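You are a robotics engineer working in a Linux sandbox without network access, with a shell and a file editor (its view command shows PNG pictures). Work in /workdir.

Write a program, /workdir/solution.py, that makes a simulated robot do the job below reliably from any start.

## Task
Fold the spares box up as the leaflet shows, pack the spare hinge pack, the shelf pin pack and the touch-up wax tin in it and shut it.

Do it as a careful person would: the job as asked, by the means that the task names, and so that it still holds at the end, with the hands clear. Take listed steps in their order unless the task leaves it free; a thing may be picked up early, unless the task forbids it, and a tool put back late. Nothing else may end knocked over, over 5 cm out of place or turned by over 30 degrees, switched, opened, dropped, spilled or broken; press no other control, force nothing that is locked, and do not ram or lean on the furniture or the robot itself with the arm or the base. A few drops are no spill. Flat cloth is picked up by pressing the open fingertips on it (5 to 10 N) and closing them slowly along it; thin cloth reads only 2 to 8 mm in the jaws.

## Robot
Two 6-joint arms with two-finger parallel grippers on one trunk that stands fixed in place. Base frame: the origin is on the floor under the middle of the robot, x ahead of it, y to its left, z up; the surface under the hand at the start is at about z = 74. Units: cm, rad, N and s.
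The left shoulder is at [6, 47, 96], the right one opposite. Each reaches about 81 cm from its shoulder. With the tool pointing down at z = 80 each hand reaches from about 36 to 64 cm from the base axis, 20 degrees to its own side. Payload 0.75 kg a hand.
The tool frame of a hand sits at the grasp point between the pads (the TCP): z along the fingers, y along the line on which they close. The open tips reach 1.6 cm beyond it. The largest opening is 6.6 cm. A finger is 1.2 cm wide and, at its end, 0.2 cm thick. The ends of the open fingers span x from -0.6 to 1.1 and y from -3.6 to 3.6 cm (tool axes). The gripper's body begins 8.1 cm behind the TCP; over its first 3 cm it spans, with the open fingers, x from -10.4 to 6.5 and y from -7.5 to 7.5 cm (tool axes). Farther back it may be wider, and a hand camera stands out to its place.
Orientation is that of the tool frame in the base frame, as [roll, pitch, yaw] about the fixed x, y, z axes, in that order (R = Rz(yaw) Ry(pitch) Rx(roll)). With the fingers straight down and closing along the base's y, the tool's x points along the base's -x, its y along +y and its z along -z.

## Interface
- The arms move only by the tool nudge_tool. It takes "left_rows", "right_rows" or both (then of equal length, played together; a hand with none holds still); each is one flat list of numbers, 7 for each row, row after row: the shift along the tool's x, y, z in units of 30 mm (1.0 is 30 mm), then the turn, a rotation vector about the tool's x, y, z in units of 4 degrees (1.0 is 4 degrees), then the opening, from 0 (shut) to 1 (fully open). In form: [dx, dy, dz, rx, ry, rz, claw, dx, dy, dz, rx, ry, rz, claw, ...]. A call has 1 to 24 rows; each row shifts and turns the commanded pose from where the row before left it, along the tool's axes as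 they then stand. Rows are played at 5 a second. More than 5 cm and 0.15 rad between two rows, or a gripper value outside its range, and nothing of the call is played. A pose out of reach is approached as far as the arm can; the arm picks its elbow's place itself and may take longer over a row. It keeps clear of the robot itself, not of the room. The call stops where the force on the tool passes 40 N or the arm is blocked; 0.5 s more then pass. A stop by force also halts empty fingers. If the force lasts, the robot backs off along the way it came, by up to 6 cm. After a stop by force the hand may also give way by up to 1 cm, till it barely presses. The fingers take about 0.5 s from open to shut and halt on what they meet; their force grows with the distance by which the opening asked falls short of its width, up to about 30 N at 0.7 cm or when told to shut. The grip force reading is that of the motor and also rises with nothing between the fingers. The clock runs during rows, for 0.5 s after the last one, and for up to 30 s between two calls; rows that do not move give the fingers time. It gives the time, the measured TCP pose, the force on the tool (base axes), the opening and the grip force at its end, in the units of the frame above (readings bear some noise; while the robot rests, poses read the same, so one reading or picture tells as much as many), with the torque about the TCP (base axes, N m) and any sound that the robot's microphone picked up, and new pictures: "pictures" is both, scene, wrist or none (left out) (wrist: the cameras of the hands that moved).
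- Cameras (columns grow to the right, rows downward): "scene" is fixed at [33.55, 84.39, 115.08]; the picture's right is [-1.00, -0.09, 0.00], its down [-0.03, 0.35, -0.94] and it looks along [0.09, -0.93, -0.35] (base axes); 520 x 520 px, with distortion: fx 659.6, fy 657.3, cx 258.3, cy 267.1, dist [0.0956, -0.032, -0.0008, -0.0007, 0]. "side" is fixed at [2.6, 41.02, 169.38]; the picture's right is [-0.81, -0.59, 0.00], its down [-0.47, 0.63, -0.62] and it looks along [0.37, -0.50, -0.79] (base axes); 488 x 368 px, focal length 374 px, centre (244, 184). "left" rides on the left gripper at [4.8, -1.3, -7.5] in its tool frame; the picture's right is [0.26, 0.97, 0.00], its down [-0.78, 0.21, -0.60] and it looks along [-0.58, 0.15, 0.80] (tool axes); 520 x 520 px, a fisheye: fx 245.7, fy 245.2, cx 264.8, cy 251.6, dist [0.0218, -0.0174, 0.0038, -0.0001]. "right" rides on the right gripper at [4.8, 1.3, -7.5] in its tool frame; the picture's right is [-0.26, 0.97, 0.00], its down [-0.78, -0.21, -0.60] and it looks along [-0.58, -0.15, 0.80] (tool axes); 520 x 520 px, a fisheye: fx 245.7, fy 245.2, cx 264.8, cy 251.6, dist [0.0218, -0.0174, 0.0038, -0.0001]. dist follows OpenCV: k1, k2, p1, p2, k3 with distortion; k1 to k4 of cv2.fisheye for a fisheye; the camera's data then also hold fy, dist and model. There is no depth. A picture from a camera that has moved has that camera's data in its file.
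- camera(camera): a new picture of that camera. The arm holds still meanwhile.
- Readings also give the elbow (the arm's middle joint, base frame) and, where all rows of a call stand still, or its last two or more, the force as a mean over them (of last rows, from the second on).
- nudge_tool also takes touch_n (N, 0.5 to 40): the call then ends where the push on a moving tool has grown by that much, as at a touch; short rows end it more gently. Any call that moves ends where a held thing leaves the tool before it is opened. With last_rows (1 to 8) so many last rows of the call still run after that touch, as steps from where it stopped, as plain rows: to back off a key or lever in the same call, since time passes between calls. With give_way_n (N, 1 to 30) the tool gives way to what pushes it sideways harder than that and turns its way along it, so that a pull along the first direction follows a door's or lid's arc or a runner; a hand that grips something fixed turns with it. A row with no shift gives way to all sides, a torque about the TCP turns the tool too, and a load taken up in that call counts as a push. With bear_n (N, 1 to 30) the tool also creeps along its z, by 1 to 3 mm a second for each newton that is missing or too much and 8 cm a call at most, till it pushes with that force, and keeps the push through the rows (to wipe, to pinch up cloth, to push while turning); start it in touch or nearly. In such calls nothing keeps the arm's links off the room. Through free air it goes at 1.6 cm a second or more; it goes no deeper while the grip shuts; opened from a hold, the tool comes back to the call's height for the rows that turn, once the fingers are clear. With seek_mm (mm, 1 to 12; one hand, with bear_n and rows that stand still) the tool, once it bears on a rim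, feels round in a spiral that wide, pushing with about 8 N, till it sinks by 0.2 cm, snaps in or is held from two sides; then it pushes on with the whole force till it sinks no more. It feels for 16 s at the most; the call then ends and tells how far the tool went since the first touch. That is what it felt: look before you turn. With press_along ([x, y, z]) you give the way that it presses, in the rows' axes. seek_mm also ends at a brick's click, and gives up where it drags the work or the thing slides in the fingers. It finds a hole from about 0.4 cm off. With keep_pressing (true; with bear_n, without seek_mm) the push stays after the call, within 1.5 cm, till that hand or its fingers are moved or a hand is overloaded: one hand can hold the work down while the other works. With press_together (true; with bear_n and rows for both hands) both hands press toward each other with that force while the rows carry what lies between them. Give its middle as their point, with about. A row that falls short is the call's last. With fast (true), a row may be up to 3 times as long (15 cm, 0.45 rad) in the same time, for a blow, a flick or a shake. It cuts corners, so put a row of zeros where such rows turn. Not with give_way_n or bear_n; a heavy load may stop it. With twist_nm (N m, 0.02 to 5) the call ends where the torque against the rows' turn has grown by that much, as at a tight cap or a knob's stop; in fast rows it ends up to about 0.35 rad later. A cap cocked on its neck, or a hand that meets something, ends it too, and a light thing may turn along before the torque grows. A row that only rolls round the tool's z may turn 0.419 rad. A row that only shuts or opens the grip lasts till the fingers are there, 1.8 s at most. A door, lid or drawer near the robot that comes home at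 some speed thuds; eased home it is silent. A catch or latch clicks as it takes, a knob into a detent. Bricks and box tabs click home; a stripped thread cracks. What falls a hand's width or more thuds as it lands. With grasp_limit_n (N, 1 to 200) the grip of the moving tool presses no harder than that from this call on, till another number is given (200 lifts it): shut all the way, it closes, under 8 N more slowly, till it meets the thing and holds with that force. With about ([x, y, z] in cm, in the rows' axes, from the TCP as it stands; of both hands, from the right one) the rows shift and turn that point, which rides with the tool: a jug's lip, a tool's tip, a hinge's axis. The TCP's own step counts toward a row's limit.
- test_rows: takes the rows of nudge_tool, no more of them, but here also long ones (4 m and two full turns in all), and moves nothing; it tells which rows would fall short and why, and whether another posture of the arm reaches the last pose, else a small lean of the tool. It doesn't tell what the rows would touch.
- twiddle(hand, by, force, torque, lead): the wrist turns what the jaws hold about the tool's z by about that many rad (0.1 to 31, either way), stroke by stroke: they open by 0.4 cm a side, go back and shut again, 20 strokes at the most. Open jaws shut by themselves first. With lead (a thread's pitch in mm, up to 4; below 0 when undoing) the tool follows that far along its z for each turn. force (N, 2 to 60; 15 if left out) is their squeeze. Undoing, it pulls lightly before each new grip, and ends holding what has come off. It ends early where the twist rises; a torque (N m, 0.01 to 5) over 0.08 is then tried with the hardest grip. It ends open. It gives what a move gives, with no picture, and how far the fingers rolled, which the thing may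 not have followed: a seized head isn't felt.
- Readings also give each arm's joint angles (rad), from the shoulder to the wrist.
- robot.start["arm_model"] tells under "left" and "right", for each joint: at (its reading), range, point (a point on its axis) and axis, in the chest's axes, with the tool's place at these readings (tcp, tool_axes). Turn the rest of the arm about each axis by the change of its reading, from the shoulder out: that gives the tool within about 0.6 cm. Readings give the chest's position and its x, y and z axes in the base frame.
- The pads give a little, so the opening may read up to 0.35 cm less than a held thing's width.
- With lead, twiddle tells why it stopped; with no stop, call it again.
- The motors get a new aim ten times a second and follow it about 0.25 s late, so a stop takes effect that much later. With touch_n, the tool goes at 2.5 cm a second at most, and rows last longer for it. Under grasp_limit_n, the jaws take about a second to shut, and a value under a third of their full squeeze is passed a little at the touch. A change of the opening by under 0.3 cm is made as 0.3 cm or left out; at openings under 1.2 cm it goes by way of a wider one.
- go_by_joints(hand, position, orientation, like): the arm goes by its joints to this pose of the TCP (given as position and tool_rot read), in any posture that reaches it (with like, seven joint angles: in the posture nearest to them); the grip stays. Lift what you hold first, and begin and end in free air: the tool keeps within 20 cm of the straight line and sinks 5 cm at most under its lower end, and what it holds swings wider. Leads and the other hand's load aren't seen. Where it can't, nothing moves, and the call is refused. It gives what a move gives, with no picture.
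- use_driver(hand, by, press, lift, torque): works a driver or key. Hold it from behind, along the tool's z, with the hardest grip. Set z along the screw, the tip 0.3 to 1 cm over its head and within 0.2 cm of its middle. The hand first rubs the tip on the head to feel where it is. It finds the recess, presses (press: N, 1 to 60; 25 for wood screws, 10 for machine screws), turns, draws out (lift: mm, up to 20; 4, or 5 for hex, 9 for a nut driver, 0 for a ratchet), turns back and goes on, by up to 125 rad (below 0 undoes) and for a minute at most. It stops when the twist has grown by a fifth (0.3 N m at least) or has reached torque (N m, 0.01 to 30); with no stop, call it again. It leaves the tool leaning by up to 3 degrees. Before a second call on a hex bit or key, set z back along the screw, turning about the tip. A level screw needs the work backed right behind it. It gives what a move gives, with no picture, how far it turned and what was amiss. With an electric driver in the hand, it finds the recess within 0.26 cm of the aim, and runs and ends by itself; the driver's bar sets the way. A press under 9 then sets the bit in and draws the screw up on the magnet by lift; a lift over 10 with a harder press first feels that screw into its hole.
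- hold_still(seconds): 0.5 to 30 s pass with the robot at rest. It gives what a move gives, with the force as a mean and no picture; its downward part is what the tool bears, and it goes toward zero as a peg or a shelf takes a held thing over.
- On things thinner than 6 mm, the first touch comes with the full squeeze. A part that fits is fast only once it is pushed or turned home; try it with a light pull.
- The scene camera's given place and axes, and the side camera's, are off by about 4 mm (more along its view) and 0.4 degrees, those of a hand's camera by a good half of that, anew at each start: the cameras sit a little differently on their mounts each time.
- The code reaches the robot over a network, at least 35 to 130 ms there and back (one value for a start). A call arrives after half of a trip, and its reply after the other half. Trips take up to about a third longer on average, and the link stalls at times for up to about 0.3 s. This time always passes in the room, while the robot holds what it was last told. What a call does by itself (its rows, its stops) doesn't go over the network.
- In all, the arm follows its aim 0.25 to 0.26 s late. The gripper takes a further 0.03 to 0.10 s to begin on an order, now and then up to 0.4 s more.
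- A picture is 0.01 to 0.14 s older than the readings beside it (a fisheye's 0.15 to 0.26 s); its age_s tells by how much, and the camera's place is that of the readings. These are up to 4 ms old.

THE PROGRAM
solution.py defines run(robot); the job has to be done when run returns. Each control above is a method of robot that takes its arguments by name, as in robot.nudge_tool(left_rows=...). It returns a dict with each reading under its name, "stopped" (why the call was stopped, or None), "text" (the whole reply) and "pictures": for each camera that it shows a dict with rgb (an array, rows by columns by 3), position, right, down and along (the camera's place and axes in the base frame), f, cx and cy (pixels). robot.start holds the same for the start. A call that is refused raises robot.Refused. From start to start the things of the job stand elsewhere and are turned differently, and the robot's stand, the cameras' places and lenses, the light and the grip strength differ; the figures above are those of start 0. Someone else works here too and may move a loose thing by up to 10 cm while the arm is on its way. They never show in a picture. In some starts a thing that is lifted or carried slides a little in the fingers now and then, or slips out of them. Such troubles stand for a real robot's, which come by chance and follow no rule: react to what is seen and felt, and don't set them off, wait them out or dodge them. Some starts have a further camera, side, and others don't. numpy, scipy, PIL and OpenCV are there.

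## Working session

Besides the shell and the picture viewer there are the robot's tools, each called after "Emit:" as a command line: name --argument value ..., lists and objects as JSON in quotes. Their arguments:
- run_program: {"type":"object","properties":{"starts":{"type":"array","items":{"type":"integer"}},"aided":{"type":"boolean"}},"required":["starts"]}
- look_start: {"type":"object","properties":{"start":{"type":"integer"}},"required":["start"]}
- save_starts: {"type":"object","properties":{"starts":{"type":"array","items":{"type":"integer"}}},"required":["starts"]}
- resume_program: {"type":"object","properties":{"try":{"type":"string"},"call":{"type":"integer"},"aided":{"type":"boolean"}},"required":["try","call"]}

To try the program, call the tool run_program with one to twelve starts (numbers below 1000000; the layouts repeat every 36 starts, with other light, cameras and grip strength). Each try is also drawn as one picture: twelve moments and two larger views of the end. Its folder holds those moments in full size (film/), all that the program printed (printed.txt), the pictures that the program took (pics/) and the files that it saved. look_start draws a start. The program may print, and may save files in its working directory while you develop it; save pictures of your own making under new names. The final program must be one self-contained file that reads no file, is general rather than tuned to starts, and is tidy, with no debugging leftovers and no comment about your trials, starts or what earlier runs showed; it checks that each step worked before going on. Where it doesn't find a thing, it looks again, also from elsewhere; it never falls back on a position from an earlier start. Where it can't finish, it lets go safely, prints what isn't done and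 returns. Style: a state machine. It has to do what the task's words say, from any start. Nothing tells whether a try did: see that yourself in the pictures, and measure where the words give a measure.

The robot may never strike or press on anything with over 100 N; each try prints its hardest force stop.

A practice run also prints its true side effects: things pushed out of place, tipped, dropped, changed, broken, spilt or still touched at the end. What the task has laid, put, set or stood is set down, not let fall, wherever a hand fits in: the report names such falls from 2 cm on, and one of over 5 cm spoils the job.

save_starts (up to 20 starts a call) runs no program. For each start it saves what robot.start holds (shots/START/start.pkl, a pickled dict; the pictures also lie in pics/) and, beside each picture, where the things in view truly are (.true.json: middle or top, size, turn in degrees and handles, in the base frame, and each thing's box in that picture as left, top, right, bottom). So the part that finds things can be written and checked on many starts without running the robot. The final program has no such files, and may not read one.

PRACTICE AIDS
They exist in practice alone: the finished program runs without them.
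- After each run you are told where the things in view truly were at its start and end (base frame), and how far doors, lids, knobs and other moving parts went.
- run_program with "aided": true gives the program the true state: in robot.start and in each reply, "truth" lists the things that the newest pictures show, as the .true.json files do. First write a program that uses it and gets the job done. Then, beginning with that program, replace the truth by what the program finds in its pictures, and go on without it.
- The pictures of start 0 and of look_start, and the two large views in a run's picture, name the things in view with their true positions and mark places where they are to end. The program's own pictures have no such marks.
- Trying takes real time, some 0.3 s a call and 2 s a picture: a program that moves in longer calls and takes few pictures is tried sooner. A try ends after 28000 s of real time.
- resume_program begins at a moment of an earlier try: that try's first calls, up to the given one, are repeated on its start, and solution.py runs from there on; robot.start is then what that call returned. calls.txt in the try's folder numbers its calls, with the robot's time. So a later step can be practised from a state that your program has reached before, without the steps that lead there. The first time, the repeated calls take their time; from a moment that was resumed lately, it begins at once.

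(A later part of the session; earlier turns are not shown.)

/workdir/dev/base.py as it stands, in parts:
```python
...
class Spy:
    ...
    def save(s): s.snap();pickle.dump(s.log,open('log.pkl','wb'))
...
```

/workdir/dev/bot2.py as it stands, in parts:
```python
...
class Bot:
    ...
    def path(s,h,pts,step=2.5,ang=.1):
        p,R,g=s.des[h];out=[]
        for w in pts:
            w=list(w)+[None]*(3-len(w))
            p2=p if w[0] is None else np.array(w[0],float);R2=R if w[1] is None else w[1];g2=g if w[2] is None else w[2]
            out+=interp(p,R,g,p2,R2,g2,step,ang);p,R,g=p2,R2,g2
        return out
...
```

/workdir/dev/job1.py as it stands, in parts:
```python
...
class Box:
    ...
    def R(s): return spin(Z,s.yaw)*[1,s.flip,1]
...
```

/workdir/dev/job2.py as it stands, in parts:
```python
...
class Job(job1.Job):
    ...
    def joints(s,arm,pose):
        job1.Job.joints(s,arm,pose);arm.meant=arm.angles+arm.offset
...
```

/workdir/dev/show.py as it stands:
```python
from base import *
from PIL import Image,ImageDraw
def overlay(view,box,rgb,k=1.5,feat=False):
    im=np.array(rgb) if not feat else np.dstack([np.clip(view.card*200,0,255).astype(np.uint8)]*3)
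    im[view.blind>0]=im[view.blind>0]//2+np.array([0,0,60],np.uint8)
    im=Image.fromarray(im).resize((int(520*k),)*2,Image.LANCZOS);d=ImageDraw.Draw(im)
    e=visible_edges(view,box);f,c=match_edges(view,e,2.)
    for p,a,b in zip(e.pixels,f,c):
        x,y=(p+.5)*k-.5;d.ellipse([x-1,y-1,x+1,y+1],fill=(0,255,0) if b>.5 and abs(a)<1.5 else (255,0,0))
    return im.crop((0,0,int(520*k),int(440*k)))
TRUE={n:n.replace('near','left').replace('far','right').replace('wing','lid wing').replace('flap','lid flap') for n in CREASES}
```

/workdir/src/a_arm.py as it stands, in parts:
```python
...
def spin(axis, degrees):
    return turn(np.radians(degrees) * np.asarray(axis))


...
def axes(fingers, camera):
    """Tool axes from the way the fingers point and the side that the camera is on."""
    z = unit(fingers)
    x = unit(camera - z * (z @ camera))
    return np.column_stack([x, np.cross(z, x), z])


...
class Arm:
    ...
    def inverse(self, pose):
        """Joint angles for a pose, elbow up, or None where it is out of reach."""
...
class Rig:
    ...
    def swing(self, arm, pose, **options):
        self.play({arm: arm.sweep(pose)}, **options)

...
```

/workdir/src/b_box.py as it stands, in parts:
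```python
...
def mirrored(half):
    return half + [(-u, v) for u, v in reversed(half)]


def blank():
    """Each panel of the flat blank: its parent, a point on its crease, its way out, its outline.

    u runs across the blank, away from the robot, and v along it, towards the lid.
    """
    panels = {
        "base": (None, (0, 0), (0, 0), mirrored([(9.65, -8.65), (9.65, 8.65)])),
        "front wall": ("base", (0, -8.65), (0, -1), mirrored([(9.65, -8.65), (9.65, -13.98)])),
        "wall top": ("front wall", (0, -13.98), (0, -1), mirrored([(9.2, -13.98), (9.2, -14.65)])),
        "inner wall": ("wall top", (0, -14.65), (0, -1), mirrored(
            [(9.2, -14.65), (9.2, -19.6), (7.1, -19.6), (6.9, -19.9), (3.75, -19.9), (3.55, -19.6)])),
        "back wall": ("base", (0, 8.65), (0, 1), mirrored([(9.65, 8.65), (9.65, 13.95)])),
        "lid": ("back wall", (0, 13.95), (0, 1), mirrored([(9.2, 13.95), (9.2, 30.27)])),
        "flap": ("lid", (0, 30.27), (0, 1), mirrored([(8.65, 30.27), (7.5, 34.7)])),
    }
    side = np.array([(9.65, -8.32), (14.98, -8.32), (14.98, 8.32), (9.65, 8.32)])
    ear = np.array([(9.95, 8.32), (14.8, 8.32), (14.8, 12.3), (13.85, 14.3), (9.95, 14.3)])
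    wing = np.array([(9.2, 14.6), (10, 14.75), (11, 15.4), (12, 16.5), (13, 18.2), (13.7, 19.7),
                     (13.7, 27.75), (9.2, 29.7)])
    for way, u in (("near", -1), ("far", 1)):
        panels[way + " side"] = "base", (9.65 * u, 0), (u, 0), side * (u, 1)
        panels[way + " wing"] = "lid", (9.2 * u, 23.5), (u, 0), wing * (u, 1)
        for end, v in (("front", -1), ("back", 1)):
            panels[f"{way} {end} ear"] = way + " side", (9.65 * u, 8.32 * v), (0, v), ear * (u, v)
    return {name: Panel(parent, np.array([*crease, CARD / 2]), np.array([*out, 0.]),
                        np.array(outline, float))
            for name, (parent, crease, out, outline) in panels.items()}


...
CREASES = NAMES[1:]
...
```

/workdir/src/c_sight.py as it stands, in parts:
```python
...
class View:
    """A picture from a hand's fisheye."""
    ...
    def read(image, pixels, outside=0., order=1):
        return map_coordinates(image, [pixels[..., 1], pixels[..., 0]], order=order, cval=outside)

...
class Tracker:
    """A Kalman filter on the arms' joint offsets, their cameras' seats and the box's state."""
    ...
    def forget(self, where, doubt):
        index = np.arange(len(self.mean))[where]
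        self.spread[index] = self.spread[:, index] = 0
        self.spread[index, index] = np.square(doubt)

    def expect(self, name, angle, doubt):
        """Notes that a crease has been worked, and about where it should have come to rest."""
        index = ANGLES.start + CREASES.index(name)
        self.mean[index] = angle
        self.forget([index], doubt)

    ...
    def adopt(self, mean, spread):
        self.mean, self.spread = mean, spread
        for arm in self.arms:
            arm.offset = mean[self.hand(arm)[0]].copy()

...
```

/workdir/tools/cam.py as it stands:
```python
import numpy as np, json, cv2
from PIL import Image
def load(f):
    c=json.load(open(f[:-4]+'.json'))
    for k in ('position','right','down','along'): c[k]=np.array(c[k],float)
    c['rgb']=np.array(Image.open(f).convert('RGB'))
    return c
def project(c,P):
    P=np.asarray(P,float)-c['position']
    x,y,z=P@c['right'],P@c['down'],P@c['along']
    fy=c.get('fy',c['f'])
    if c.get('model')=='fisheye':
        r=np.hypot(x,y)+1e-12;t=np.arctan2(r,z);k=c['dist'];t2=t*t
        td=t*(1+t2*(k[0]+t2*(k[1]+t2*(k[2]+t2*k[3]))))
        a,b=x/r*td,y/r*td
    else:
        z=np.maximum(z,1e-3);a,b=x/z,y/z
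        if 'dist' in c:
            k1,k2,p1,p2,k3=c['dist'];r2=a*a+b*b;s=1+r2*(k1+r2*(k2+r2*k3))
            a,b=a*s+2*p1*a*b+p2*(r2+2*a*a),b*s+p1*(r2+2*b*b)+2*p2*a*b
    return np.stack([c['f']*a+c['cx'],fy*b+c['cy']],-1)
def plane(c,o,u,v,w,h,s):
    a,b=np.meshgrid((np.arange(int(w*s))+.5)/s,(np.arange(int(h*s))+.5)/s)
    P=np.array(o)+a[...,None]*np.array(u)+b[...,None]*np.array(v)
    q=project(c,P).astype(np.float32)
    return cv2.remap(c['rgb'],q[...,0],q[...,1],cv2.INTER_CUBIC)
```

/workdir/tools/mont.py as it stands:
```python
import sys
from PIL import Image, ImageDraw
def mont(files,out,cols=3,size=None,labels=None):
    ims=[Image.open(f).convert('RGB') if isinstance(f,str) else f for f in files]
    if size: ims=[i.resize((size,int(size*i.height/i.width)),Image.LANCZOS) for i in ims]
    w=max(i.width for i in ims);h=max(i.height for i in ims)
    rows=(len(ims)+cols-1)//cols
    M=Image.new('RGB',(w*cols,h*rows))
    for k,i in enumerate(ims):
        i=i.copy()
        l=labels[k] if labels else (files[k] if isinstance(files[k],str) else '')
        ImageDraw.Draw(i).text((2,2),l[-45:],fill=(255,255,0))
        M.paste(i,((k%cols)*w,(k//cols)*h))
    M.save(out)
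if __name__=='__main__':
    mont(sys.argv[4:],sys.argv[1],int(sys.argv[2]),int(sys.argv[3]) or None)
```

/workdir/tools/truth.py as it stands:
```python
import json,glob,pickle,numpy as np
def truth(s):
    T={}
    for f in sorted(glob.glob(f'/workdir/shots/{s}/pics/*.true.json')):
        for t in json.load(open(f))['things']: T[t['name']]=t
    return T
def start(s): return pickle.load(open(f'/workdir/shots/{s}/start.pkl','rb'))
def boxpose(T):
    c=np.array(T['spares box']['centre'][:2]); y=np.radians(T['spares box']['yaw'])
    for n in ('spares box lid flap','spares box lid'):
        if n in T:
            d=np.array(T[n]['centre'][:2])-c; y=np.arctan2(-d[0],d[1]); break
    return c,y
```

View /workdir/v/m.png

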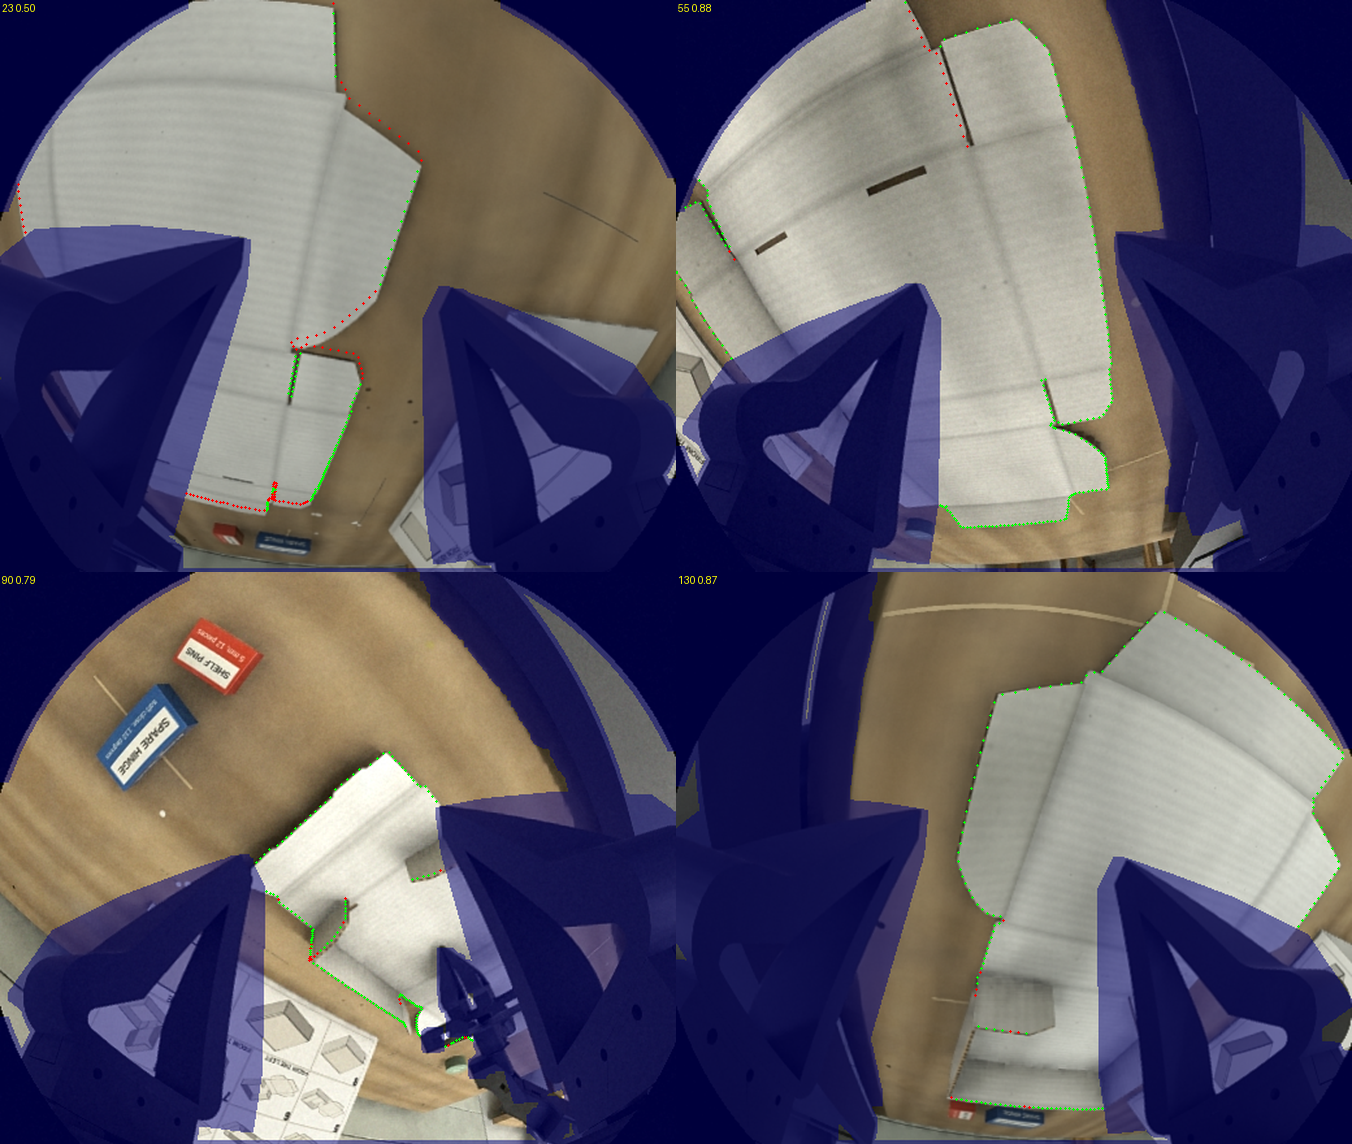

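```bash
cd /workdir; python3 - <<'E'
import re
s=open('src/b_box.py').read()
s=s.replace('mirrored([(9.65, -8.65), (9.65, -13.98)])','mirrored([(9.8, -8.65), (9.8, -13.98)])').replace('mirrored([(9.65, 8.65), (9.65, 13.95)])','mirrored([(9.8, 8.65), (9.8, 13.95)])')
s=s.replace('[(9.2, -14.65), (9.2, -19.6), (7.1','[(9.34, -14.65), (9.34, -19.6), (7.1').replace('mirrored([(9.2, -13.98), (9.2, -14.65)])','mirrored([(9.34, -13.98), (9.34, -14.65)])').replace('(8.65, 30.27), (7.5, 34.7)','(8.83, 30.27), (7.66, 34.7)')
open('src/b_box.py','w').write(s)
E
cat > /tmp/ind.py <<'E'
import sys,time;sys.path[:0]=['/workdir/dev','/workdir/tools']
from show import *
from cam import load
from mont import mont
import truth
D=[d for d in pickle.load(open('/workdir/v/D.pkl','rb')) if 'start35' in d['f']]
st=truth.start(35);arms={n:Arm(n,st) for n in('left','right')};T=Tracker(arms.values());tones={}
for k,d in enumerate(D):
    pic=load(d['f']);arm=arms['left' if 'left' in d['f'] else 'right'];arm.read(d['r'])
    v=View(arm,pic,tones.get(arm.name));tones[arm.name]=v.tones
    tr=np.array([d['T'].get(TRUE[n],{'now':0})['now'] for n in CREASES]);b=d['T']['spares box'];pl=np.array([*b['centre'][:2],b['yaw']])
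    if k==8:keep=T.mean.copy(),T.spread.copy();print(T.mean[:24].reshape(2,12)*([1000]*6+[1]*3+[1000]*3))
    if k>=8:T.adopt(keep[0].copy(),keep[1].copy())
    for n,a in zip(CREASES,tr):T.expect(n,a,.15 if k<8 else 1.5)
    T.mean[PLACE]=pl;T.forget(PLACE,[.05,.05,.4] if k<8 else [1,1,3]);seen=T.see(v)
    e=T.mean[PLACE]-pl
    if k>=8 and (T.quality<.72 or np.abs(e[:2]).max()>.25 or abs(e[2])>1.2):print(k,d['f'][14:17],arm.name[0],'%.2f'%T.quality,np.round(e,1),np.degrees(arm.angles).round(),b['tilt'] or '')
E
python3 /tmp/ind.py
```

```text
[[-10.49 -12.74  25.38 -32.82 -63.77  57.57  -0.1    0.01   0.1   -4.01  -2.1    0.44]
 [ -3.91 -12.92  22.52  51.07 -49.13  51.56  -0.07   0.09  -0.18   0.17  -1.41  -0.02]]
10 022 r 0.93 [0.1 0.3 1. ] [ 40.  47.  59.  -3.  76. -44.] 
11 023 r 0.93 [0.1 0.3 1. ] [ 40.  47.  59.  -3.  76. -44.] 
12 023 r 0.92 [0.1 0.4 0.1] [ 40.  47.  60.  -3.  76. -44.] 
13 023 r 0.92 [0.  0.3 0.8] [ 40.  49.  61.  -3.  73. -43.] 
14 023 r 0.92 [0.1 0.4 0.8] [ 40.  46.  62.  -3.  75. -43.] 
15 023 r 0.92 [0.1 0.3 1. ] [ 40.  49.  62.  -3.  73. -43.] 
16 023 r 0.92 [0.  0.3 0.8] [ 41.  46.  62.  -3.  74. -42.] 
17 023 r 0.91 [-0.   0.3  0.4] [ 42.  47.  64.  -3.  72. -39.] 
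18 024 l 0.85 [ 0.  -0.3  0. ] [-30.  26.  98.   2.  59. -25.] 
19 024 l 0.85 [ 0.1 -0.3 -0.1] [-31.  25.  99.   1.  59. -24.] 
20 024 l 0.85 [ 0.1 -0.3 -0.2] [-31.  25.  99.   1.  59. -25.] 
21 024 l 0.85 [ 0.1 -0.4 -0.2] [-31.  25. 100.   1.  59. -25.] 
22 024 l 0.89 [ 0.1 -0.8 -0.3] [-35.  49.  55.   1.  79.  61.] 
23 024 l 0.91 [ 0.2 -0.8  0.2] [-35.  48.  57.   1.  78.  61.] 
24 024 l 0.90 [ 0.1 -0.7 -0.4] [-35.  48.  58.   1.  77.  60.] 
25 024 l 0.90 [ 0.1 -0.8 -0.2] [-35.  47.  59.   1.  77.  58.] 
28 025 l 0.85 [ 0.  -0.3  0. ] [-30.  26.  98.   2.  59. -25.] 
29 025 l 0.84 [ 0.1 -0.4 -0.2] [-31.  26.  98.   1.  59. -24.] 
30 025 l 0.85 [ 0.  -0.4 -0.1] [-31.  26.  98.   1.  59. -25.] 
31 025 l 0.85 [ 0.  -0.3 -0.4] [-31.  27.  97.   2.  60. -25.] 
32 025 l 0.85 [ 0.1 -0.4 -0.4] [-31.  27.  97.   2.  59. -25.] 
33 025 l 0.91 [ 0.1 -0.8 -0.4] [-35.  52.  50.   1.  81.  61.] 
34 025 l 0.90 [ 0.1 -0.8 -0.1] [-35.  52.  50.   2.  81.  61.] 
35 025 l 0.88 [ 0.1 -0.8 -0.8] [-36.  51.  52.   2.  80.  60.] 
38 025 r 0.92 [0.1 0.4 0.4] [ 39.  45.  63.  -3.  74. -47.] 
39 025 r 0.92 [0.1 0.3 0.5] [ 39.  46.  63.  -3.  74. -47.] 
40 025 r 0.92 [0.  0.3 1. ] [ 39.  46.  63.  -3.  74. -46.] 
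41 025 r 0.92 [0.  0.3 0.4] [ 40.  45.  63.  -3.  75. -44.] 
46 026 r 0.92 [0.1 0.3 0.5] [ 41.  48.  59.  -3.  76. -43.] 
47 026 r 0.91 [0.1 0.3 1.1] [ 41.  46.  62.  -3.  75. -42.] 
48 026 r 0.92 [0.  0.3 0.7] [ 42.  45.  63.  -3.  74. -41.] 
49 026 r 0.92 [0.  0.3 0.8] [ 41.  46.  62.  -3.  75. -41.] 
50 027 r 0.92 [0.  0.3 0.7] [ 42.  45.  63.  -3.  74. -41.] 
54 027 r 0.89 [-0.   0.3  0.5] [ 44.  36.  82.   8.  57. -59.] 
59 027 r 0.64 [-0.   0.2  0.2] [ 34.  40.  74.   4.  64. 120.] 
60 027 r 0.65 [ 0.2  0.1 -0.1] [ 52.  18. 111.   3.  46. 138.] 
61 028 r 0.92 [0.  0.3 0.7] [ 42.  45.  63.  -3.  74. -41.] 
65 028 r 0.61 [-0.1  0.1 -0. ] [ 36.  25. 101.   8.  48. 128.] 
68 029 r 0.92 [0.  0.3 0.7] [ 42.  45.  63.  -3.  74. -41.] 
71 029 r 0.88 [-0.   0.3  0.2] [ 43.  37.  80.   8.  60. -63.] 
76 029 r 0.76 [0.  0.3 0. ] [ 29.  33.  89.  22.  52. 103.] 
79 030 r 0.92 [0.1 0.3 0.2] [44. 34. 82. -3. 66. 43.] 
81 031 r 0.89 [0.1 0.3 1. ] [44. 33. 82. -3. 66. 43.] 
83 032 r 0.91 [0.1 0.4 0.8] [44. 34. 82. -3. 67. 43.] 
86 034 r 0.91 [0.1 0.3 0.9] [44. 33. 82. -3. 66. 43.] 
89 036 r 0.90 [0.1 0.3 0.9] [44. 34. 82. -3. 67. 43.] 
91 037 r 0.91 [0.1 0.3 0.7] [44. 34. 82. -3. 67. 43.] 
94 039 r 0.89 [0.1 0.4 0.2] [46. 36. 78. -6. 73. 46.] 
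96 040 r 0.81 [0.1 0.4 0.2] [44. 35. 83. -3. 65. 43.] 
97 041 r 0.84 [0.1 0.4 0.3] [44. 35. 83. -3. 65. 43.] 
98 041 r 0.74 [-0.1  0.4  0.2] [ 44.  33.  81.  -3.  69. -46.] 
99 042 r 0.75 [-0.   0.4  0.2] [ 44.  33.  81.  -3.  69. -46.] 
100 042 l 0.64 [-0.  -0.3 -0.2] [-58.  64.  39. -12.  63.  37.] 
101 043 r 0.76 [-0.1  0.4  0.1] [ 44.  33.  81.  -3.  69. -46.] 
102 043 r 0.34 [0. 0. 0.] [44. 42. 85. -3. 56. 44.] 
103 043 r 0.88 [-0.   0.3  0.8] [44. 31. 82. -3. 70. 43.] 
104 044 r 0.88 [-0.   0.4  0.8] [44. 31. 82. -3. 70. 43.] 
105 044 r 0.80 [0.  0.4 0.8] [44. 33. 84. -3. 66. 44.] 
107 044 l 0.65 [-0.4 -0.3  0.3] [ -39.   35.   85.  -19.   52. -120.] 
108 044 l 0.69 [-0.1  0.   0.2] [ -55.   22.  106.   -9.   46. -141.] 
110 044 r 0.85 [-0.   0.3  0.2] [40. 28. 92. -3. 63. 36.] 
111 044 l 0.65 [ 0.1 -0.7 -0.4] [-37.  50.  54.   2.  79.  50.] 
112 044 l 0.56 [ 0.1 -0.7 -0.5] [-37.  49.  56.   1.  78.  49.] 
115 044 l 0.83 [-0.4 -0.7 -1.2] [ -36.   39.   76.  -10.   62. -124.] 
116 044 l 0.71 [-0.2  0.1 -0.2] [ -49.   21.  108.  -10.   45. -137.] 
117 044 l 0.70 [-0.1 -0.2 -0.3] [-41.  28.  95.   2.  61. -47.] 
118 044 r 0.86 [0.3 0.1 0.5] [ 51.  47.  63.  22.  52. 124.] 
119 045 r 0.85 [0.3 0.2 0.6] [ 51.  47.  63.  22.  52. 124.] 
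120 045 r 0.82 [0.1 0.4 0.6] [39. 28. 93. -3. 63. 34.] 
122 045 r 0.39 [0. 0. 0.] [ 43.  40.  94.  33.  35. 102.] 
123 045 l 0.77 [-0.1 -0.4 -0.1] [-44.  26.  85.  14.  84. -51.] 
124 045 l 0.01 [0. 0. 0.] [-12.  31. 122. -88.  69.  58.] 
128 046 r 0.42 [0. 0. 0.] [ 26.  26. 117.  72.  44.  51.] 
129 046 r 0.55 [-0.   0.2 -0. ] [ 25.  16. 116.  61.  48.  66.] 
131 047 r 0.79 [-0.   0.4  0. ] [40. 27. 94. -3. 62. 36.] 
132 047 r 0.88 [0.1 0.3 0.6] [46. 32. 84. -3. 67. 43.] 
133 047 l 0.81 [-0.1 -0.6 -0.5] [-45.  24.  61.   1.  98. -49.] 
134 047 l 0.84 [-0.1 -0.4 -0.4] [-40.  22.  93.   2.  68. -43.] 
135 047 r 0.72 [0.3 0.2 0.7] [ 55.  66.  44.  21.  50. 129.] 2
136 047 l 0.78 [-0.4 -0.8 -0.8] [ -30.   33.   86.  -11.   58. -117.] 2
139 047 r 0.85 [0.3 0.3 0.5] [ 55.  58.  42.  18.  60. 134.] 
140 047 r 0.88 [0.2 0.5 0.7] [ 49.  50.  46.  -3.  88. -47.] 
141 047 r 0.87 [0.1 0.3 0.5] [ 53.  33.  76.  -3.  74. -43.] 
142 047 l 0.62 [-0.  -0.5 -0.5] [-58.  52.  40.   2.  90.  26.] 
143 047 r 0.72 [0.1 0.1 0.3] [ 29.  31. 110.  64.  43.  59.] 
144 047 l 0.70 [-0.1 -0.6  0. ] [-34.  12. 100.  -1.  69. -38.] 
145 047 r 0.56 [-0.   0.3 -0.2] [ 24.  26. 113.  65.  49.  55.] 
146 047 r 0.39 [0. 0. 0.] [ 25.  20. 110.  58.  52.  67.] 
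147 048 r 0.58 [-0.   0.3 -0.1] [ 24.  26. 113.  65.  49.  55.] 
148 048 r 0.55 [-0.   0.3 -0.2] [ 24.  26. 113.  65.  49.  55.] 
149 048 r 0.76 [-0.   0.3  0.2] [ 24.  19. 111.  58.  52.  67.] 
150 049 r 0.54 [-0.   0.3 -0.1] [ 24.  26. 113.  65.  49.  55.] 
151 049 r 0.54 [-0.   0.3 -0.1] [ 24.  26. 113.  65.  49.  55.] 
152 049 r 0.72 [ 0.   0.3 -0. ] [ 25.  20. 110.  58.  51.  68.] 
153 050 r 0.54 [-0.   0.3 -0.1] [ 24.  26. 113.  65.  49.  55.] 
154 050 r 0.53 [-0.   0.4 -0.2] [ 24.  26. 113.  65.  49.  55.] 
155 050 r 0.77 [ 0.   0.3 -0.2] [ 26.  20. 109.  58.  51.  69.] 
156 051 r 0.52 [-0.   0.2  0.3] [ 32.  27. 105.  33.  44.  91.] 
157 051 r 0.74 [ 0.   0.3 -0. ] [ 32.  18. 101.  27.  54.  99.] 
158 052 r 0.57 [-0.   0.3  0.3] [ 32.  27. 105.  33.  44.  91.] 
159 052 r 0.56 [-0.   0.3  0.3] [ 32.  27. 105.  33.  44.  91.] 
161 052 r 0.88 [0.1 0.3 0.5] [ 26.  20. 109.  58.  52.  68.] 
```

```bash
cd /workdir; cat tools/lay.py; python3 - <<'E'
import sys;sys.path[:0]=['tools']
import truth,numpy as np
for s in range(36):
    T=truth.truth(s);c,y=truth.boxpose(T)
    print(s,np.round(c),round(np.degrees(y)),*[f"{n.split()[-1][:4] if 'pack' not in n else n.split()[1][:4]}{[round(x) for x in t['centre'][:2]]}{t.get('yaw')}".replace(' ','') for n,t in T.items() if not n.startswith('spares box')])
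E
```

```text
import sys;sys.path[:0]=['/workdir/tools','/workdir/dev']
from truth import *
from cam import *
from mont import mont
from PIL import Image,ImageDraw
import vis0
ims=[];S=list(map(int,sys.argv[1:]))
for s in S:
    T=truth(s);c=load(f'/workdir/shots/{s}/pics/000_side.png') if 0 else None
    import glob
    c=load(sorted(glob.glob(f'/workdir/shots/{s}/pics/*side.png'))[0])
    k=2.4
    im=Image.fromarray(plane(c,[80,55,74],[0,-1,0],[-1,0,0],110,75,k));d=ImageDraw.Draw(im)
    px=lambda x,y:((55-y)*k,(80-x)*k)
    d.line([px(17,55),px(17,-55)],fill=(255,0,0))
    P=[(37+u,-3+v) for u,v in vis0.HALF]+[(37-u,-3+v) for u,v in vis0.HALF[::-1]]
    d.line([px(*p) for p in P],fill=(0,255,255))
    ims.append(im)
mont(ims,'/workdir/v/m.png',6,None,labels=[str(s) for s in S])
0 [ 44. -24.] 4 hing[54,-56]-104.0 pin[34,-53]-107.0 tin[52,32]135.0
1 [33.  1.] 14 hing[37,-39]-2.0 pin[39,-27]11.0 tin[54,29]139.0 leaf[61,-2]-88.0
2 [32. -4.] -6 hing[53,-35]42.0 pin[34,-33]161.0 tin[40,37]-53.0
3 [50. -1.] 5 hing[38,-30]-70.0 pin[32,-17]3.0 tin[32,45]-160.0
4 [ 35. -13.] 13 hing[56,-26]-150.0 pin[36,-41]8.0 tin[41,42]34.0
5 [47. -6.] 7 hing[58,-40]174.0 pin[34,-35]51.0 tin[41,37]-119.0
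6 [40. -3.] 16 hing[52,-30]24.0 pin[45,-40]-51.0 tin[44,44]-38.0
7 [ 35. -14.] -22 hing[57,-31]109.0 pin[42,-40]160.0 tin[48,38]95.0
8 [46.  2.] -6 hing[51,-41]150.0 pin[30,-24]142.0 tin[33,43]168.0
9 [44. -9.] 7 hing[33,-31]90.0 pin[60,-35]-13.0 tin[48,38]-25.0
10 [ 44. -11.] 19 hing[67,-35]-145.0 pin[40,-42]70.0 tin[52,31]-49.0
11 [ 39. -21.] 32 hing[33,-43]150.0 pin[39,-53]82.0 tin[29,24]34.0
12 [ 36. -12.] 1 hing[52,-31]58.0 pin[35,-38]-33.0 tin[53,35]-87.0
13 [43. -9.] 15 hing[54,-34]38.0 pin[30,-32]115.0 tin[41,35]143.0
14 [ 29. -15.] -12 hing[31,-45]-39.0 pin[45,-35]-19.0 tin[28,34]-158.0
15 [ 41. -16.] 25 hing[54,-40]-63.0 pin[30,-42]71.0 tin[48,27]35.0
16 [ 37. -14.] -10 hing[35,-40]116.0 pin[53,-32]153.0 tin[33,27]-63.0
17 [41. -4.] -9 hing[61,-34]-5.0 pin[45,-40]-68.0 tin[37,37]-105.0
18 [37. -9.] 9 hing[50,-36]-118.0 pin[30,-35]154.0 tin[39,43]-127.0
19 [ 41. -17.] -8 hing[59,-48]-142.0 pin[64,-34]-111.0 tin[39,38]-74.0
20 [46. -1.] -178 hing[74,-43]28.0 pin[33,-41]68.0 tin[40,37]-94.0
21 [ 43. -15.] 0 hing[42,-50]-21.0 pin[65,-25]-37.0 tin[33,30]-53.0
22 [32.  1.] 7 hing[55,-32]63.0 pin[37,-28]85.0 tin[48,36]12.0
23 [ 34. -10.] -25 hing[52,-37]-121.0 pin[36,-37]76.0 tin[38,32]141.0
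24 [36. -8.] -4 hing[59,-30]-140.0 pin[39,-55]3.0 tin[46,38]-54.0
25 [ 40. -10.] 2 hing[57,-31]-109.0 pin[33,-39]-139.0 tin[40,36]-72.0
26 [41. -8.] -6 hing[66,-30]-57.0 pin[45,-33]172.0 tin[32,33]162.0
27 [41.  0.] -4 hing[48,-33]-168.0 pin[29,-29]-116.0 tin[57,37]-66.0
28 [36. -9.] -4 hing[50,-45]134.0 pin[30,-37]-112.0 tin[58,34]99.0
29 [38. -8.] 24 hing[42,-38]-15.0 pin[37,-48]-21.0 tin[57,36]-146.0
30 [ 29. -13.] 13 hing[56,-30]-98.0 pin[34,-44]70.0 tin[34,39]102.0
31 [ 40. -14.] 22 hing[42,-42]178.0 pin[29,-44]62.0 tin[45,26]-97.0
32 [35. -6.] -2 hing[48,-27]116.0 pin[38,-36]-5.0 tin[33,34]-14.0
33 [ 39. -19.] -21 hing[49,-56]52.0 pin[34,-42]-19.0 tin[37,23]-111.0
34 [39.  8.] 25 hing[36,-34]92.0 pin[46,-21]-100.0 tin[49,35]-59.0
35 [37. -7.] -10 hing[44,-41]-14.0 pin[34,-40]-86.0 tin[58,32]144.0
```

```bash
cd /workdir; cat > solution.py <<'E'
import sys; sys.path.insert(0,'/workdir/dev')
from job2 import *
def run(robot):
    spy=Spy(robot);j=spy.job=Job(spy)
    try: job(j)
    except Fault as e: print('FAULT',e)
    finally: spy.save()
def job(s):
    s.truth();rng=np.random.default_rng(1);o=s.box.origin
    for a in(s.front,s.back): s.joints(a,Pose(np.array([30,np.sign(a.shoulder[1])*40,98.]),axes(-Z,-X),OPEN))
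    for a in(s.front,s.back):
        sg=np.sign(a.shoulder[1]);P=[]
        while len(P)<22:
            p=np.array([rng.uniform(28,47),o[1]+6+sg*rng.uniform(-14,26),rng.uniform(78,92)]);d=spin(Z,rng.uniform(0,360))@X;lean=rng.uniform(0,50)
            f=-Z*cos(lean)+d*sin(lean);pose=Pose(p,axes(f,spin(Z,rng.uniform(0,360))@X),OPEN);q=a.inverse(pose);body=p-16*f
            if q is None or abs(q[5])>2.4 or abs(q[3])>1.3 or q[4]<.5 or body[0]>45 or body[0]<24 or p[2]<78+lean*.08:continue
            look=pose.R@[-.58,0,.8];eye=p+pose.R@[4.8,0,-9.1];hit=eye+look*(74-eye[2])/min(look[2],-.01)
            if abs(hit[0]-o[0])>12 or abs(hit[1]-o[1]-7)>18:continue
            P.append((q[5],pose))
        P.sort(key=lambda x:x[0])
        for q,pose in P:
            s.rig.swing(a,pose,rest=4);s.spy.camera(camera=a.name)
        s.joints(a,Pose(np.array([30,sg*40,98.]),axes(-Z,-X),OPEN))
E
cat > /tmp/dry0.py <<'E'
import sys;sys.path[:0]=['/workdir','/workdir/dev','/workdir/tools']
import solution,base,truth,numpy as np,json
class Fake:
    Refused=RuntimeError
    def __init__(s,e): s.start=e;s.r={k:v for k,v in e.items() if k!='pictures'};s.n=0
    def reply(s): return dict(s.r,stopped=None,text='',pictures={'left':None,'right':None,'scene':None})
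    def __getattr__(s,n): s.n+=1;return lambda **k:s.reply()
base.Spy.save=lambda s:None;base.Spy.snap=lambda s:None
for k in map(int,sys.argv[1:]):
    e=truth.start(k);e['truth']=list(truth.truth(k).values());f=Fake(e);solution.run(f);print(k,f.n)
E
python3 /tmp/dry0.py 32 25 12
```

```text
32 93
25 93
12 94
```

Emit:
run_program --starts '[32,25,12]' --aided true

```text
start 32: the program ran to its end; ended at 148 s after 94 calls; force stops 0; side effects: none; picture: runs/053_start32/film.png
truly, at the start (base frame, cm): spares box middle [34.8, -5.7, 74.1], turned -2.0 degrees; spare hinge pack middle [48.5, -26.9, 75.2], turned 116.0 degrees; spares box inside top [34.8, -5.6, 74.3], turned -2.0 degrees; shelf pin pack middle [37.5, -36.5, 75.1], turned -5.0 degrees; touch-up wax tin middle [33.1, 34.0, 75.2], turned -14.0 degrees; spares box inner wall middle [34.1, -23.0, 74.1], turned to -0.0 degrees (shut 90.0, open 0.0); spares box wall top middle [34.2, -20.0, 74.1], turned to -0.0 degrees (shut 90.0, open 0.0); spares box front wall middle [34.3, -17.1, 74.1], turned to -0.0 degrees (shut 90.0, open 0.0); spares box right front ear middle [46.6, -17.5, 74.1], turned to -0.0 degrees (shut 90.0, open 0.0); spares box back wall middle [35.3, 5.6, 74.1], turned to -0.0 degrees (shut 90.0, open 0.0); spares box lid middle [35.7, 16.4, 74.1], turned to 0.0 degrees (shut 90.0, open 0.0); spares box left back ear middle [23.0, 6.0, 74.1], turned to 0.0 degrees (shut 90.0, open 0.0); spares box right back ear middle [47.6, 5.0, 74.1], turned to 0.0 degrees (shut 90.0, open 0.0); spares box left lid wing middle [24.5, 17.2, 74.1], turned to 0.0 degrees (shut 90.0, open 0.0); spares box left front ear middle [22.0, -16.5, 74.1], turned to -0.0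 degrees (shut 90.0, open 0.0); spares box right lid wing middle [47.0, 16.2, 74.1], turned to 0.0 degrees (shut 90.0, open 0.0)
truly, at the end (base frame, cm): spares box middle [34.8, -5.7, 74.1], turned -2.0 degrees; spare hinge pack middle [48.5, -26.9, 75.2], turned 116.0 degrees; spares box inside top [34.8, -5.6, 74.3], turned -2.0 degrees; shelf pin pack middle [37.5, -36.5, 75.1], turned -5.0 degrees; touch-up wax tin middle [33.1, 34.0, 75.2], turned -14.0 degrees; spares box lid flap middle [36.2, 26.7, 74.1], turned to 0.0 degrees (shut 90.0, open 0.0); spares box inner wall middle [34.1, -23.0, 74.1], turned to -0.0 degrees (shut 90.0, open 0.0); spares box wall top middle [34.2, -20.0, 74.1], turned to -0.0 degrees (shut 90.0, open 0.0); spares box front wall middle [34.3, -17.1, 74.1], turned to -0.0 degrees (shut 90.0, open 0.0); spares box left lid wing middle [24.5, 17.2, 74.1], turned to 0.0 degrees (shut 90.0, open 0.0); spares box lid middle [35.7, 16.4, 74.1], turned to 0.0 degrees (shut 90.0, open 0.0); spares box left front ear middle [22.0, -16.5, 74.1], turned to -0.0 degrees (shut 90.0, open 0.0); spares box right front ear middle [46.6, -17.5, 74.1], turned to -0.0 degrees (shut 90.0, open 0.0); spares box right lid wing middle [47.0, 16.2, 74.1], turned to 0.0 degrees (shut 90.0, open 0.0); spares box left back ear middle [23.0, 6.0, 74.1], turned to 0.0 degrees (shut 90.0, open 0.0); spares box back wall middle [35.3, 5.6, 74.1], turned to -0.0 degrees (shut 90.0, open 0.0)
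truly, parts that move: spares box inner wall turns from 90 (shut) to 0 (open) degrees: -0 at the start, -0 to -0 on the way, -0 at the end; spares box wall top turns from 90 (shut) to 0 (open) degrees: -0 at the start, -0 to -0 on the way, -0 at the end; spares box front wall turns from 90 (shut) to 0 (open) degrees: -0 at the start, -0 to -0 on the way, -0 at the end; spares box right front ear turns from 90 (shut) to 0 (open) degrees: -0 at the start, -0 to -0 on the way, -0 at the end; spares box back wall turns from 90 (shut) to 0 (open) degrees: -0 at the start, -0 to -0 on the way, -0 at the end; spares box lid turns from 90 (shut) to 0 (open) degrees: 0 at the start, 0 to 0 on the way, 0 at the end; spares box left back ear turns from 90 (shut) to 0 (open) degrees: 0 at the start, 0 to 0 on the way, 0 at the end; spares box right back ear turns from 90 (shut) to 0 (open) degrees: 0 at the start, 0 to 0 on the way, 0 at the end

start 25: the program ran to its end; ended at 143 s after 94 calls; force stops 0; side effects: none; picture: runs/053_start25/film.png
truly, at the start (base frame, cm): spares box middle [39.7, -10.0, 74.1], turned 2.0 degrees; spare hinge pack middle [57.3, -30.9, 75.2], turned -109.0 degrees; spares box inside top [39.7, -9.9, 74.3], turned 2.0 degrees; shelf pin pack middle [33.1, -39.2, 75.1], turned -139.0 degrees; touch-up wax tin middle [39.7, 35.8, 75.2], turned -72.0 degrees; spares box left back ear middle [27.0, 0.9, 74.1], turned to 0.0 degrees (shut 90.0, open 0.0); spares box left lid wing middle [27.8, 12.1, 74.1], turned to 0.0 degrees (shut 90.0, open 0.0); spares box inner wall middle [40.1, -27.3, 74.1], turned to -0.0 degrees (shut 90.0, open 0.0); spares box back wall middle [39.3, 1.3, 74.1], turned to -0.0 degrees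 (shut 90.0, open 0.0); spares box lid middle [39.0, 12.1, 74.1], turned to 0.0 degrees (shut 90.0, open 0.0); spares box wall top middle [40.1, -24.4, 74.1], turned to -0.0 degrees (shut 90.0, open 0.0); spares box left side middle [27.3, -10.4, 74.1], turned to 0.0 degrees (shut 90.0, open 0.0); spares box front wall middle [40.0, -21.4, 74.1], turned to -0.0 degrees (shut 90.0, open 0.0); spares box right front ear middle [52.3, -21.0, 74.1], turned to -0.0 degrees (shut 90.0, open 0.0); spares box lid flap middle [38.8, 22.4, 74.1], turned to 0.0 degrees (shut 90.0, open 0.0); spares box left front ear middle [27.7, -21.6, 74.1], turned to -0.0 degrees (shut 90.0, open 0.0)
truly, at the end (base frame, cm): spares box middle [39.7, -10.0, 74.1], turned 2.0 degrees; spare hinge pack middle [57.3, -30.9, 75.2], turned -109.0 degrees; spares box inside top [39.7, -9.9, 74.3], turned 2.0 degrees; shelf pin pack middle [33.1, -39.2, 75.1], turned -139.0 degrees; touch-up wax tin middle [39.7, 35.8, 75.2], turned -72.0 degrees; spares box inner wall middle [40.1, -27.3, 74.1], turned to -0.0 degrees (shut 90.0, open 0.0); spares box wall top middle [40.1, -24.4, 74.1], turned to -0.0 degrees (shut 90.0, open 0.0); spares box left front ear middle [27.7, -21.6, 74.1], turned to -0.0 degrees (shut 90.0, open 0.0); spares box lid flap middle [38.8, 22.4, 74.1], turned to 0.0 degrees (shut 90.0, open 0.0); spares box front wall middle [40.0, -21.4, 74.1], turned to -0.0 degrees (shut 90.0, open 0.0); spares box left lid wing middle [27.8, 12.1, 74.1], turned to 0.0 degrees (shut 90.0, open 0.0); spares box lid middle [39.0, 12.1, 74.1], turned to 0.0 degrees (shut 90.0, open 0.0); spares box right front ear middle [52.3, -21.0, 74.1], turned to -0.0 degrees (shut 90.0, open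 0.0); spares box left side middle [27.3, -10.4, 74.1], turned to 0.0 degrees (shut 90.0, open 0.0); spares box right lid wing middle [50.3, 12.7, 74.1], turned to 0.0 degrees (shut 90.0, open 0.0)
truly, parts that move: spares box left back ear turns from 90 (shut) to 0 (open) degrees: 0 at the start, 0 to 0 on the way, 0 at the end; spares box left lid wing turns from 90 (shut) to 0 (open) degrees: 0 at the start, 0 to 0 on the way, 0 at the end; spares box inner wall turns from 90 (shut) to 0 (open) degrees: -0 at the start, -0 to -0 on the way, -0 at the end; spares box back wall turns from 90 (shut) to 0 (open) degrees: -0 at the start, -0 to -0 on the way, -0 at the end; spares box lid turns from 90 (shut) to 0 (open) degrees: 0 at the start, 0 to 0 on the way, 0 at the end; spares box wall top turns from 90 (shut) to 0 (open) degrees: -0 at the start, -0 to -0 on the way, -0 at the end; spares box left side turns from 90 (shut) to 0 (open) degrees: 0 at the start, 0 to 0 on the way, 0 at the end; spares box front wall turns from 90 (shut) to 0 (open) degrees: -0 at the start, -0 to -0 on the way, -0 at the end

start 12: the program ran to its end; ended at 152 s after 94 calls; force stops 0; side effects: none; picture: runs/053_start12/film.png
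truly, at the start (base frame, cm): spares box middle [36.3, -12.0, 74.1], turned 1.0 degrees; spare hinge pack middle [52.5, -31.2, 75.2], turned 58.0 degrees; spares box inside top [36.3, -11.8, 74.3], turned 1.0 degrees; shelf pin pack middle [34.6, -37.8, 75.1], turned -33.0 degrees; touch-up wax tin middle [53.1, 34.8, 75.2], turned -87.0 degrees; spares box wall top middle [36.7, -26.3, 74.1], turned to -0.0 degrees (shut 90.0, open 0.0); spares box front wall middle [36.6, -23.3, 74.1], turned to -0.0 degrees (shut 90.0, open 0.0); spares box inner wall middle [36.7, -29.2, 74.1], turned to -0.0 degrees (shut 90.0, open 0.0); spares box left front ear middle [24.3, -23.5, 74.1], turned to -0.0 degrees (shut 90.0, open 0.0); spares box right front ear middle [48.9, -23.0, 74.1], turned to -0.0 degrees (shut 90.0, open 0.0); spares box left back ear middle [23.8, -1.0, 74.1], turned to 0.0 degrees (shut 90.0, open 0.0); spares box left lid wing middle [24.6, 10.2, 74.1], turned to 0.0 degrees (shut 90.0, open 0.0); spares box back wall middle [36.1, -0.7, 74.1], turned to -0.0 degrees (shut 90.0, open 0.0); spares box left side middle [24.0, -12.3, 74.1], turned to 0.0 degrees (shut 90.0, open 0.0); spares box right side middle [48.6, -11.7, 74.1], turned to 0.0 degrees (shut 90.0, open 0.0); spares box lid middle [35.8, 10.1, 74.1], turned to 0.0 degrees (shut 90.0, open 0.0)
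truly, at the end (base frame, cm): spares box middle [36.3, -12.0, 74.1], turned 1.0 degrees; spare hinge pack middle [52.5, -31.2, 75.2], turned 58.0 degrees; spares box inside top [36.3, -11.8, 74.3], turned 1.0 degrees; shelf pin pack middle [34.6, -37.8, 75.1], turned -33.0 degrees; touch-up wax tin middle [53.1, 34.8, 75.2], turned -87.0 degrees; spares box inner wall middle [36.7, -29.2, 74.1], turned to -0.0 degrees (shut 90.0, open 0.0); spares box wall top middle [36.7, -26.3, 74.1], turned to -0.0 degrees (shut 90.0, open 0.0); spares box left front ear middle [24.3, -23.5, 74.1], turned to -0.0 degrees (shut 90.0, open 0.0); spares box front wall middle [36.6, -23.3, 74.1], turned to -0.0 degrees (shut 90.0, open 0.0); spares box lid flap middle [35.6, 20.5, 74.1], turned to 0.0 degrees (shut 90.0, open 0.0); spares box right front ear middle [48.9, -23.0, 74.1], turned to -0.0 degrees (shut 90.0, open 0.0); spares box left side middle [24.0, -12.3, 74.1], turned to 0.0 degrees (shut 90.0, open 0.0); spares box left lid wing middle [24.6, 10.2, 74.1], turned to 0.0 degrees (shut 90.0, open 0.0); spares box lid middle [35.8, 10.1, 74.1], turned to 0.0 degrees (shut 90.0, open 0.0); spares box right side middle [48.6, -11.7, 74.1], turned to 0.0 degrees (shut 90.0, open 0.0); spares box right lid wing middle [47.1, 10.7, 74.1], turned to 0.0 degrees (shut 90.0, open 0.0)
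truly, parts that move: spares box wall top turns from 90 (shut) to 0 (open) degrees: -0 at the start, -0 to -0 on the way, -0 at the end; spares box front wall turns from 90 (shut) to 0 (open) degrees: -0 at the start, -0 to -0 on the way, -0 at the end; spares box inner wall turns from 90 (shut) to 0 (open) degrees: -0 at the start, -0 to -0 on the way, -0 at the end; spares box left front ear turns from 90 (shut) to 0 (open) degrees: -0 at the start, -0 to -0 on the way, -0 at the end; spares box right front ear turns from 90 (shut) to 0 (open) degrees: -0 at the start, -0 to -0 on the way, -0 at the end; spares box left back ear turns from 90 (shut) to 0 (open) degrees: 0 at the start, 0 to 0 on the way, 0 at the end; spares box left lid wing turns from 90 (shut) to 0 (open) degrees: 0 at the start, 0 to 0 on the way, 0 at the end; spares box back wall turns from 90 (shut) to 0 (open) degrees: -0 at the start, -0 to -0 on the way, -0 at the end
```

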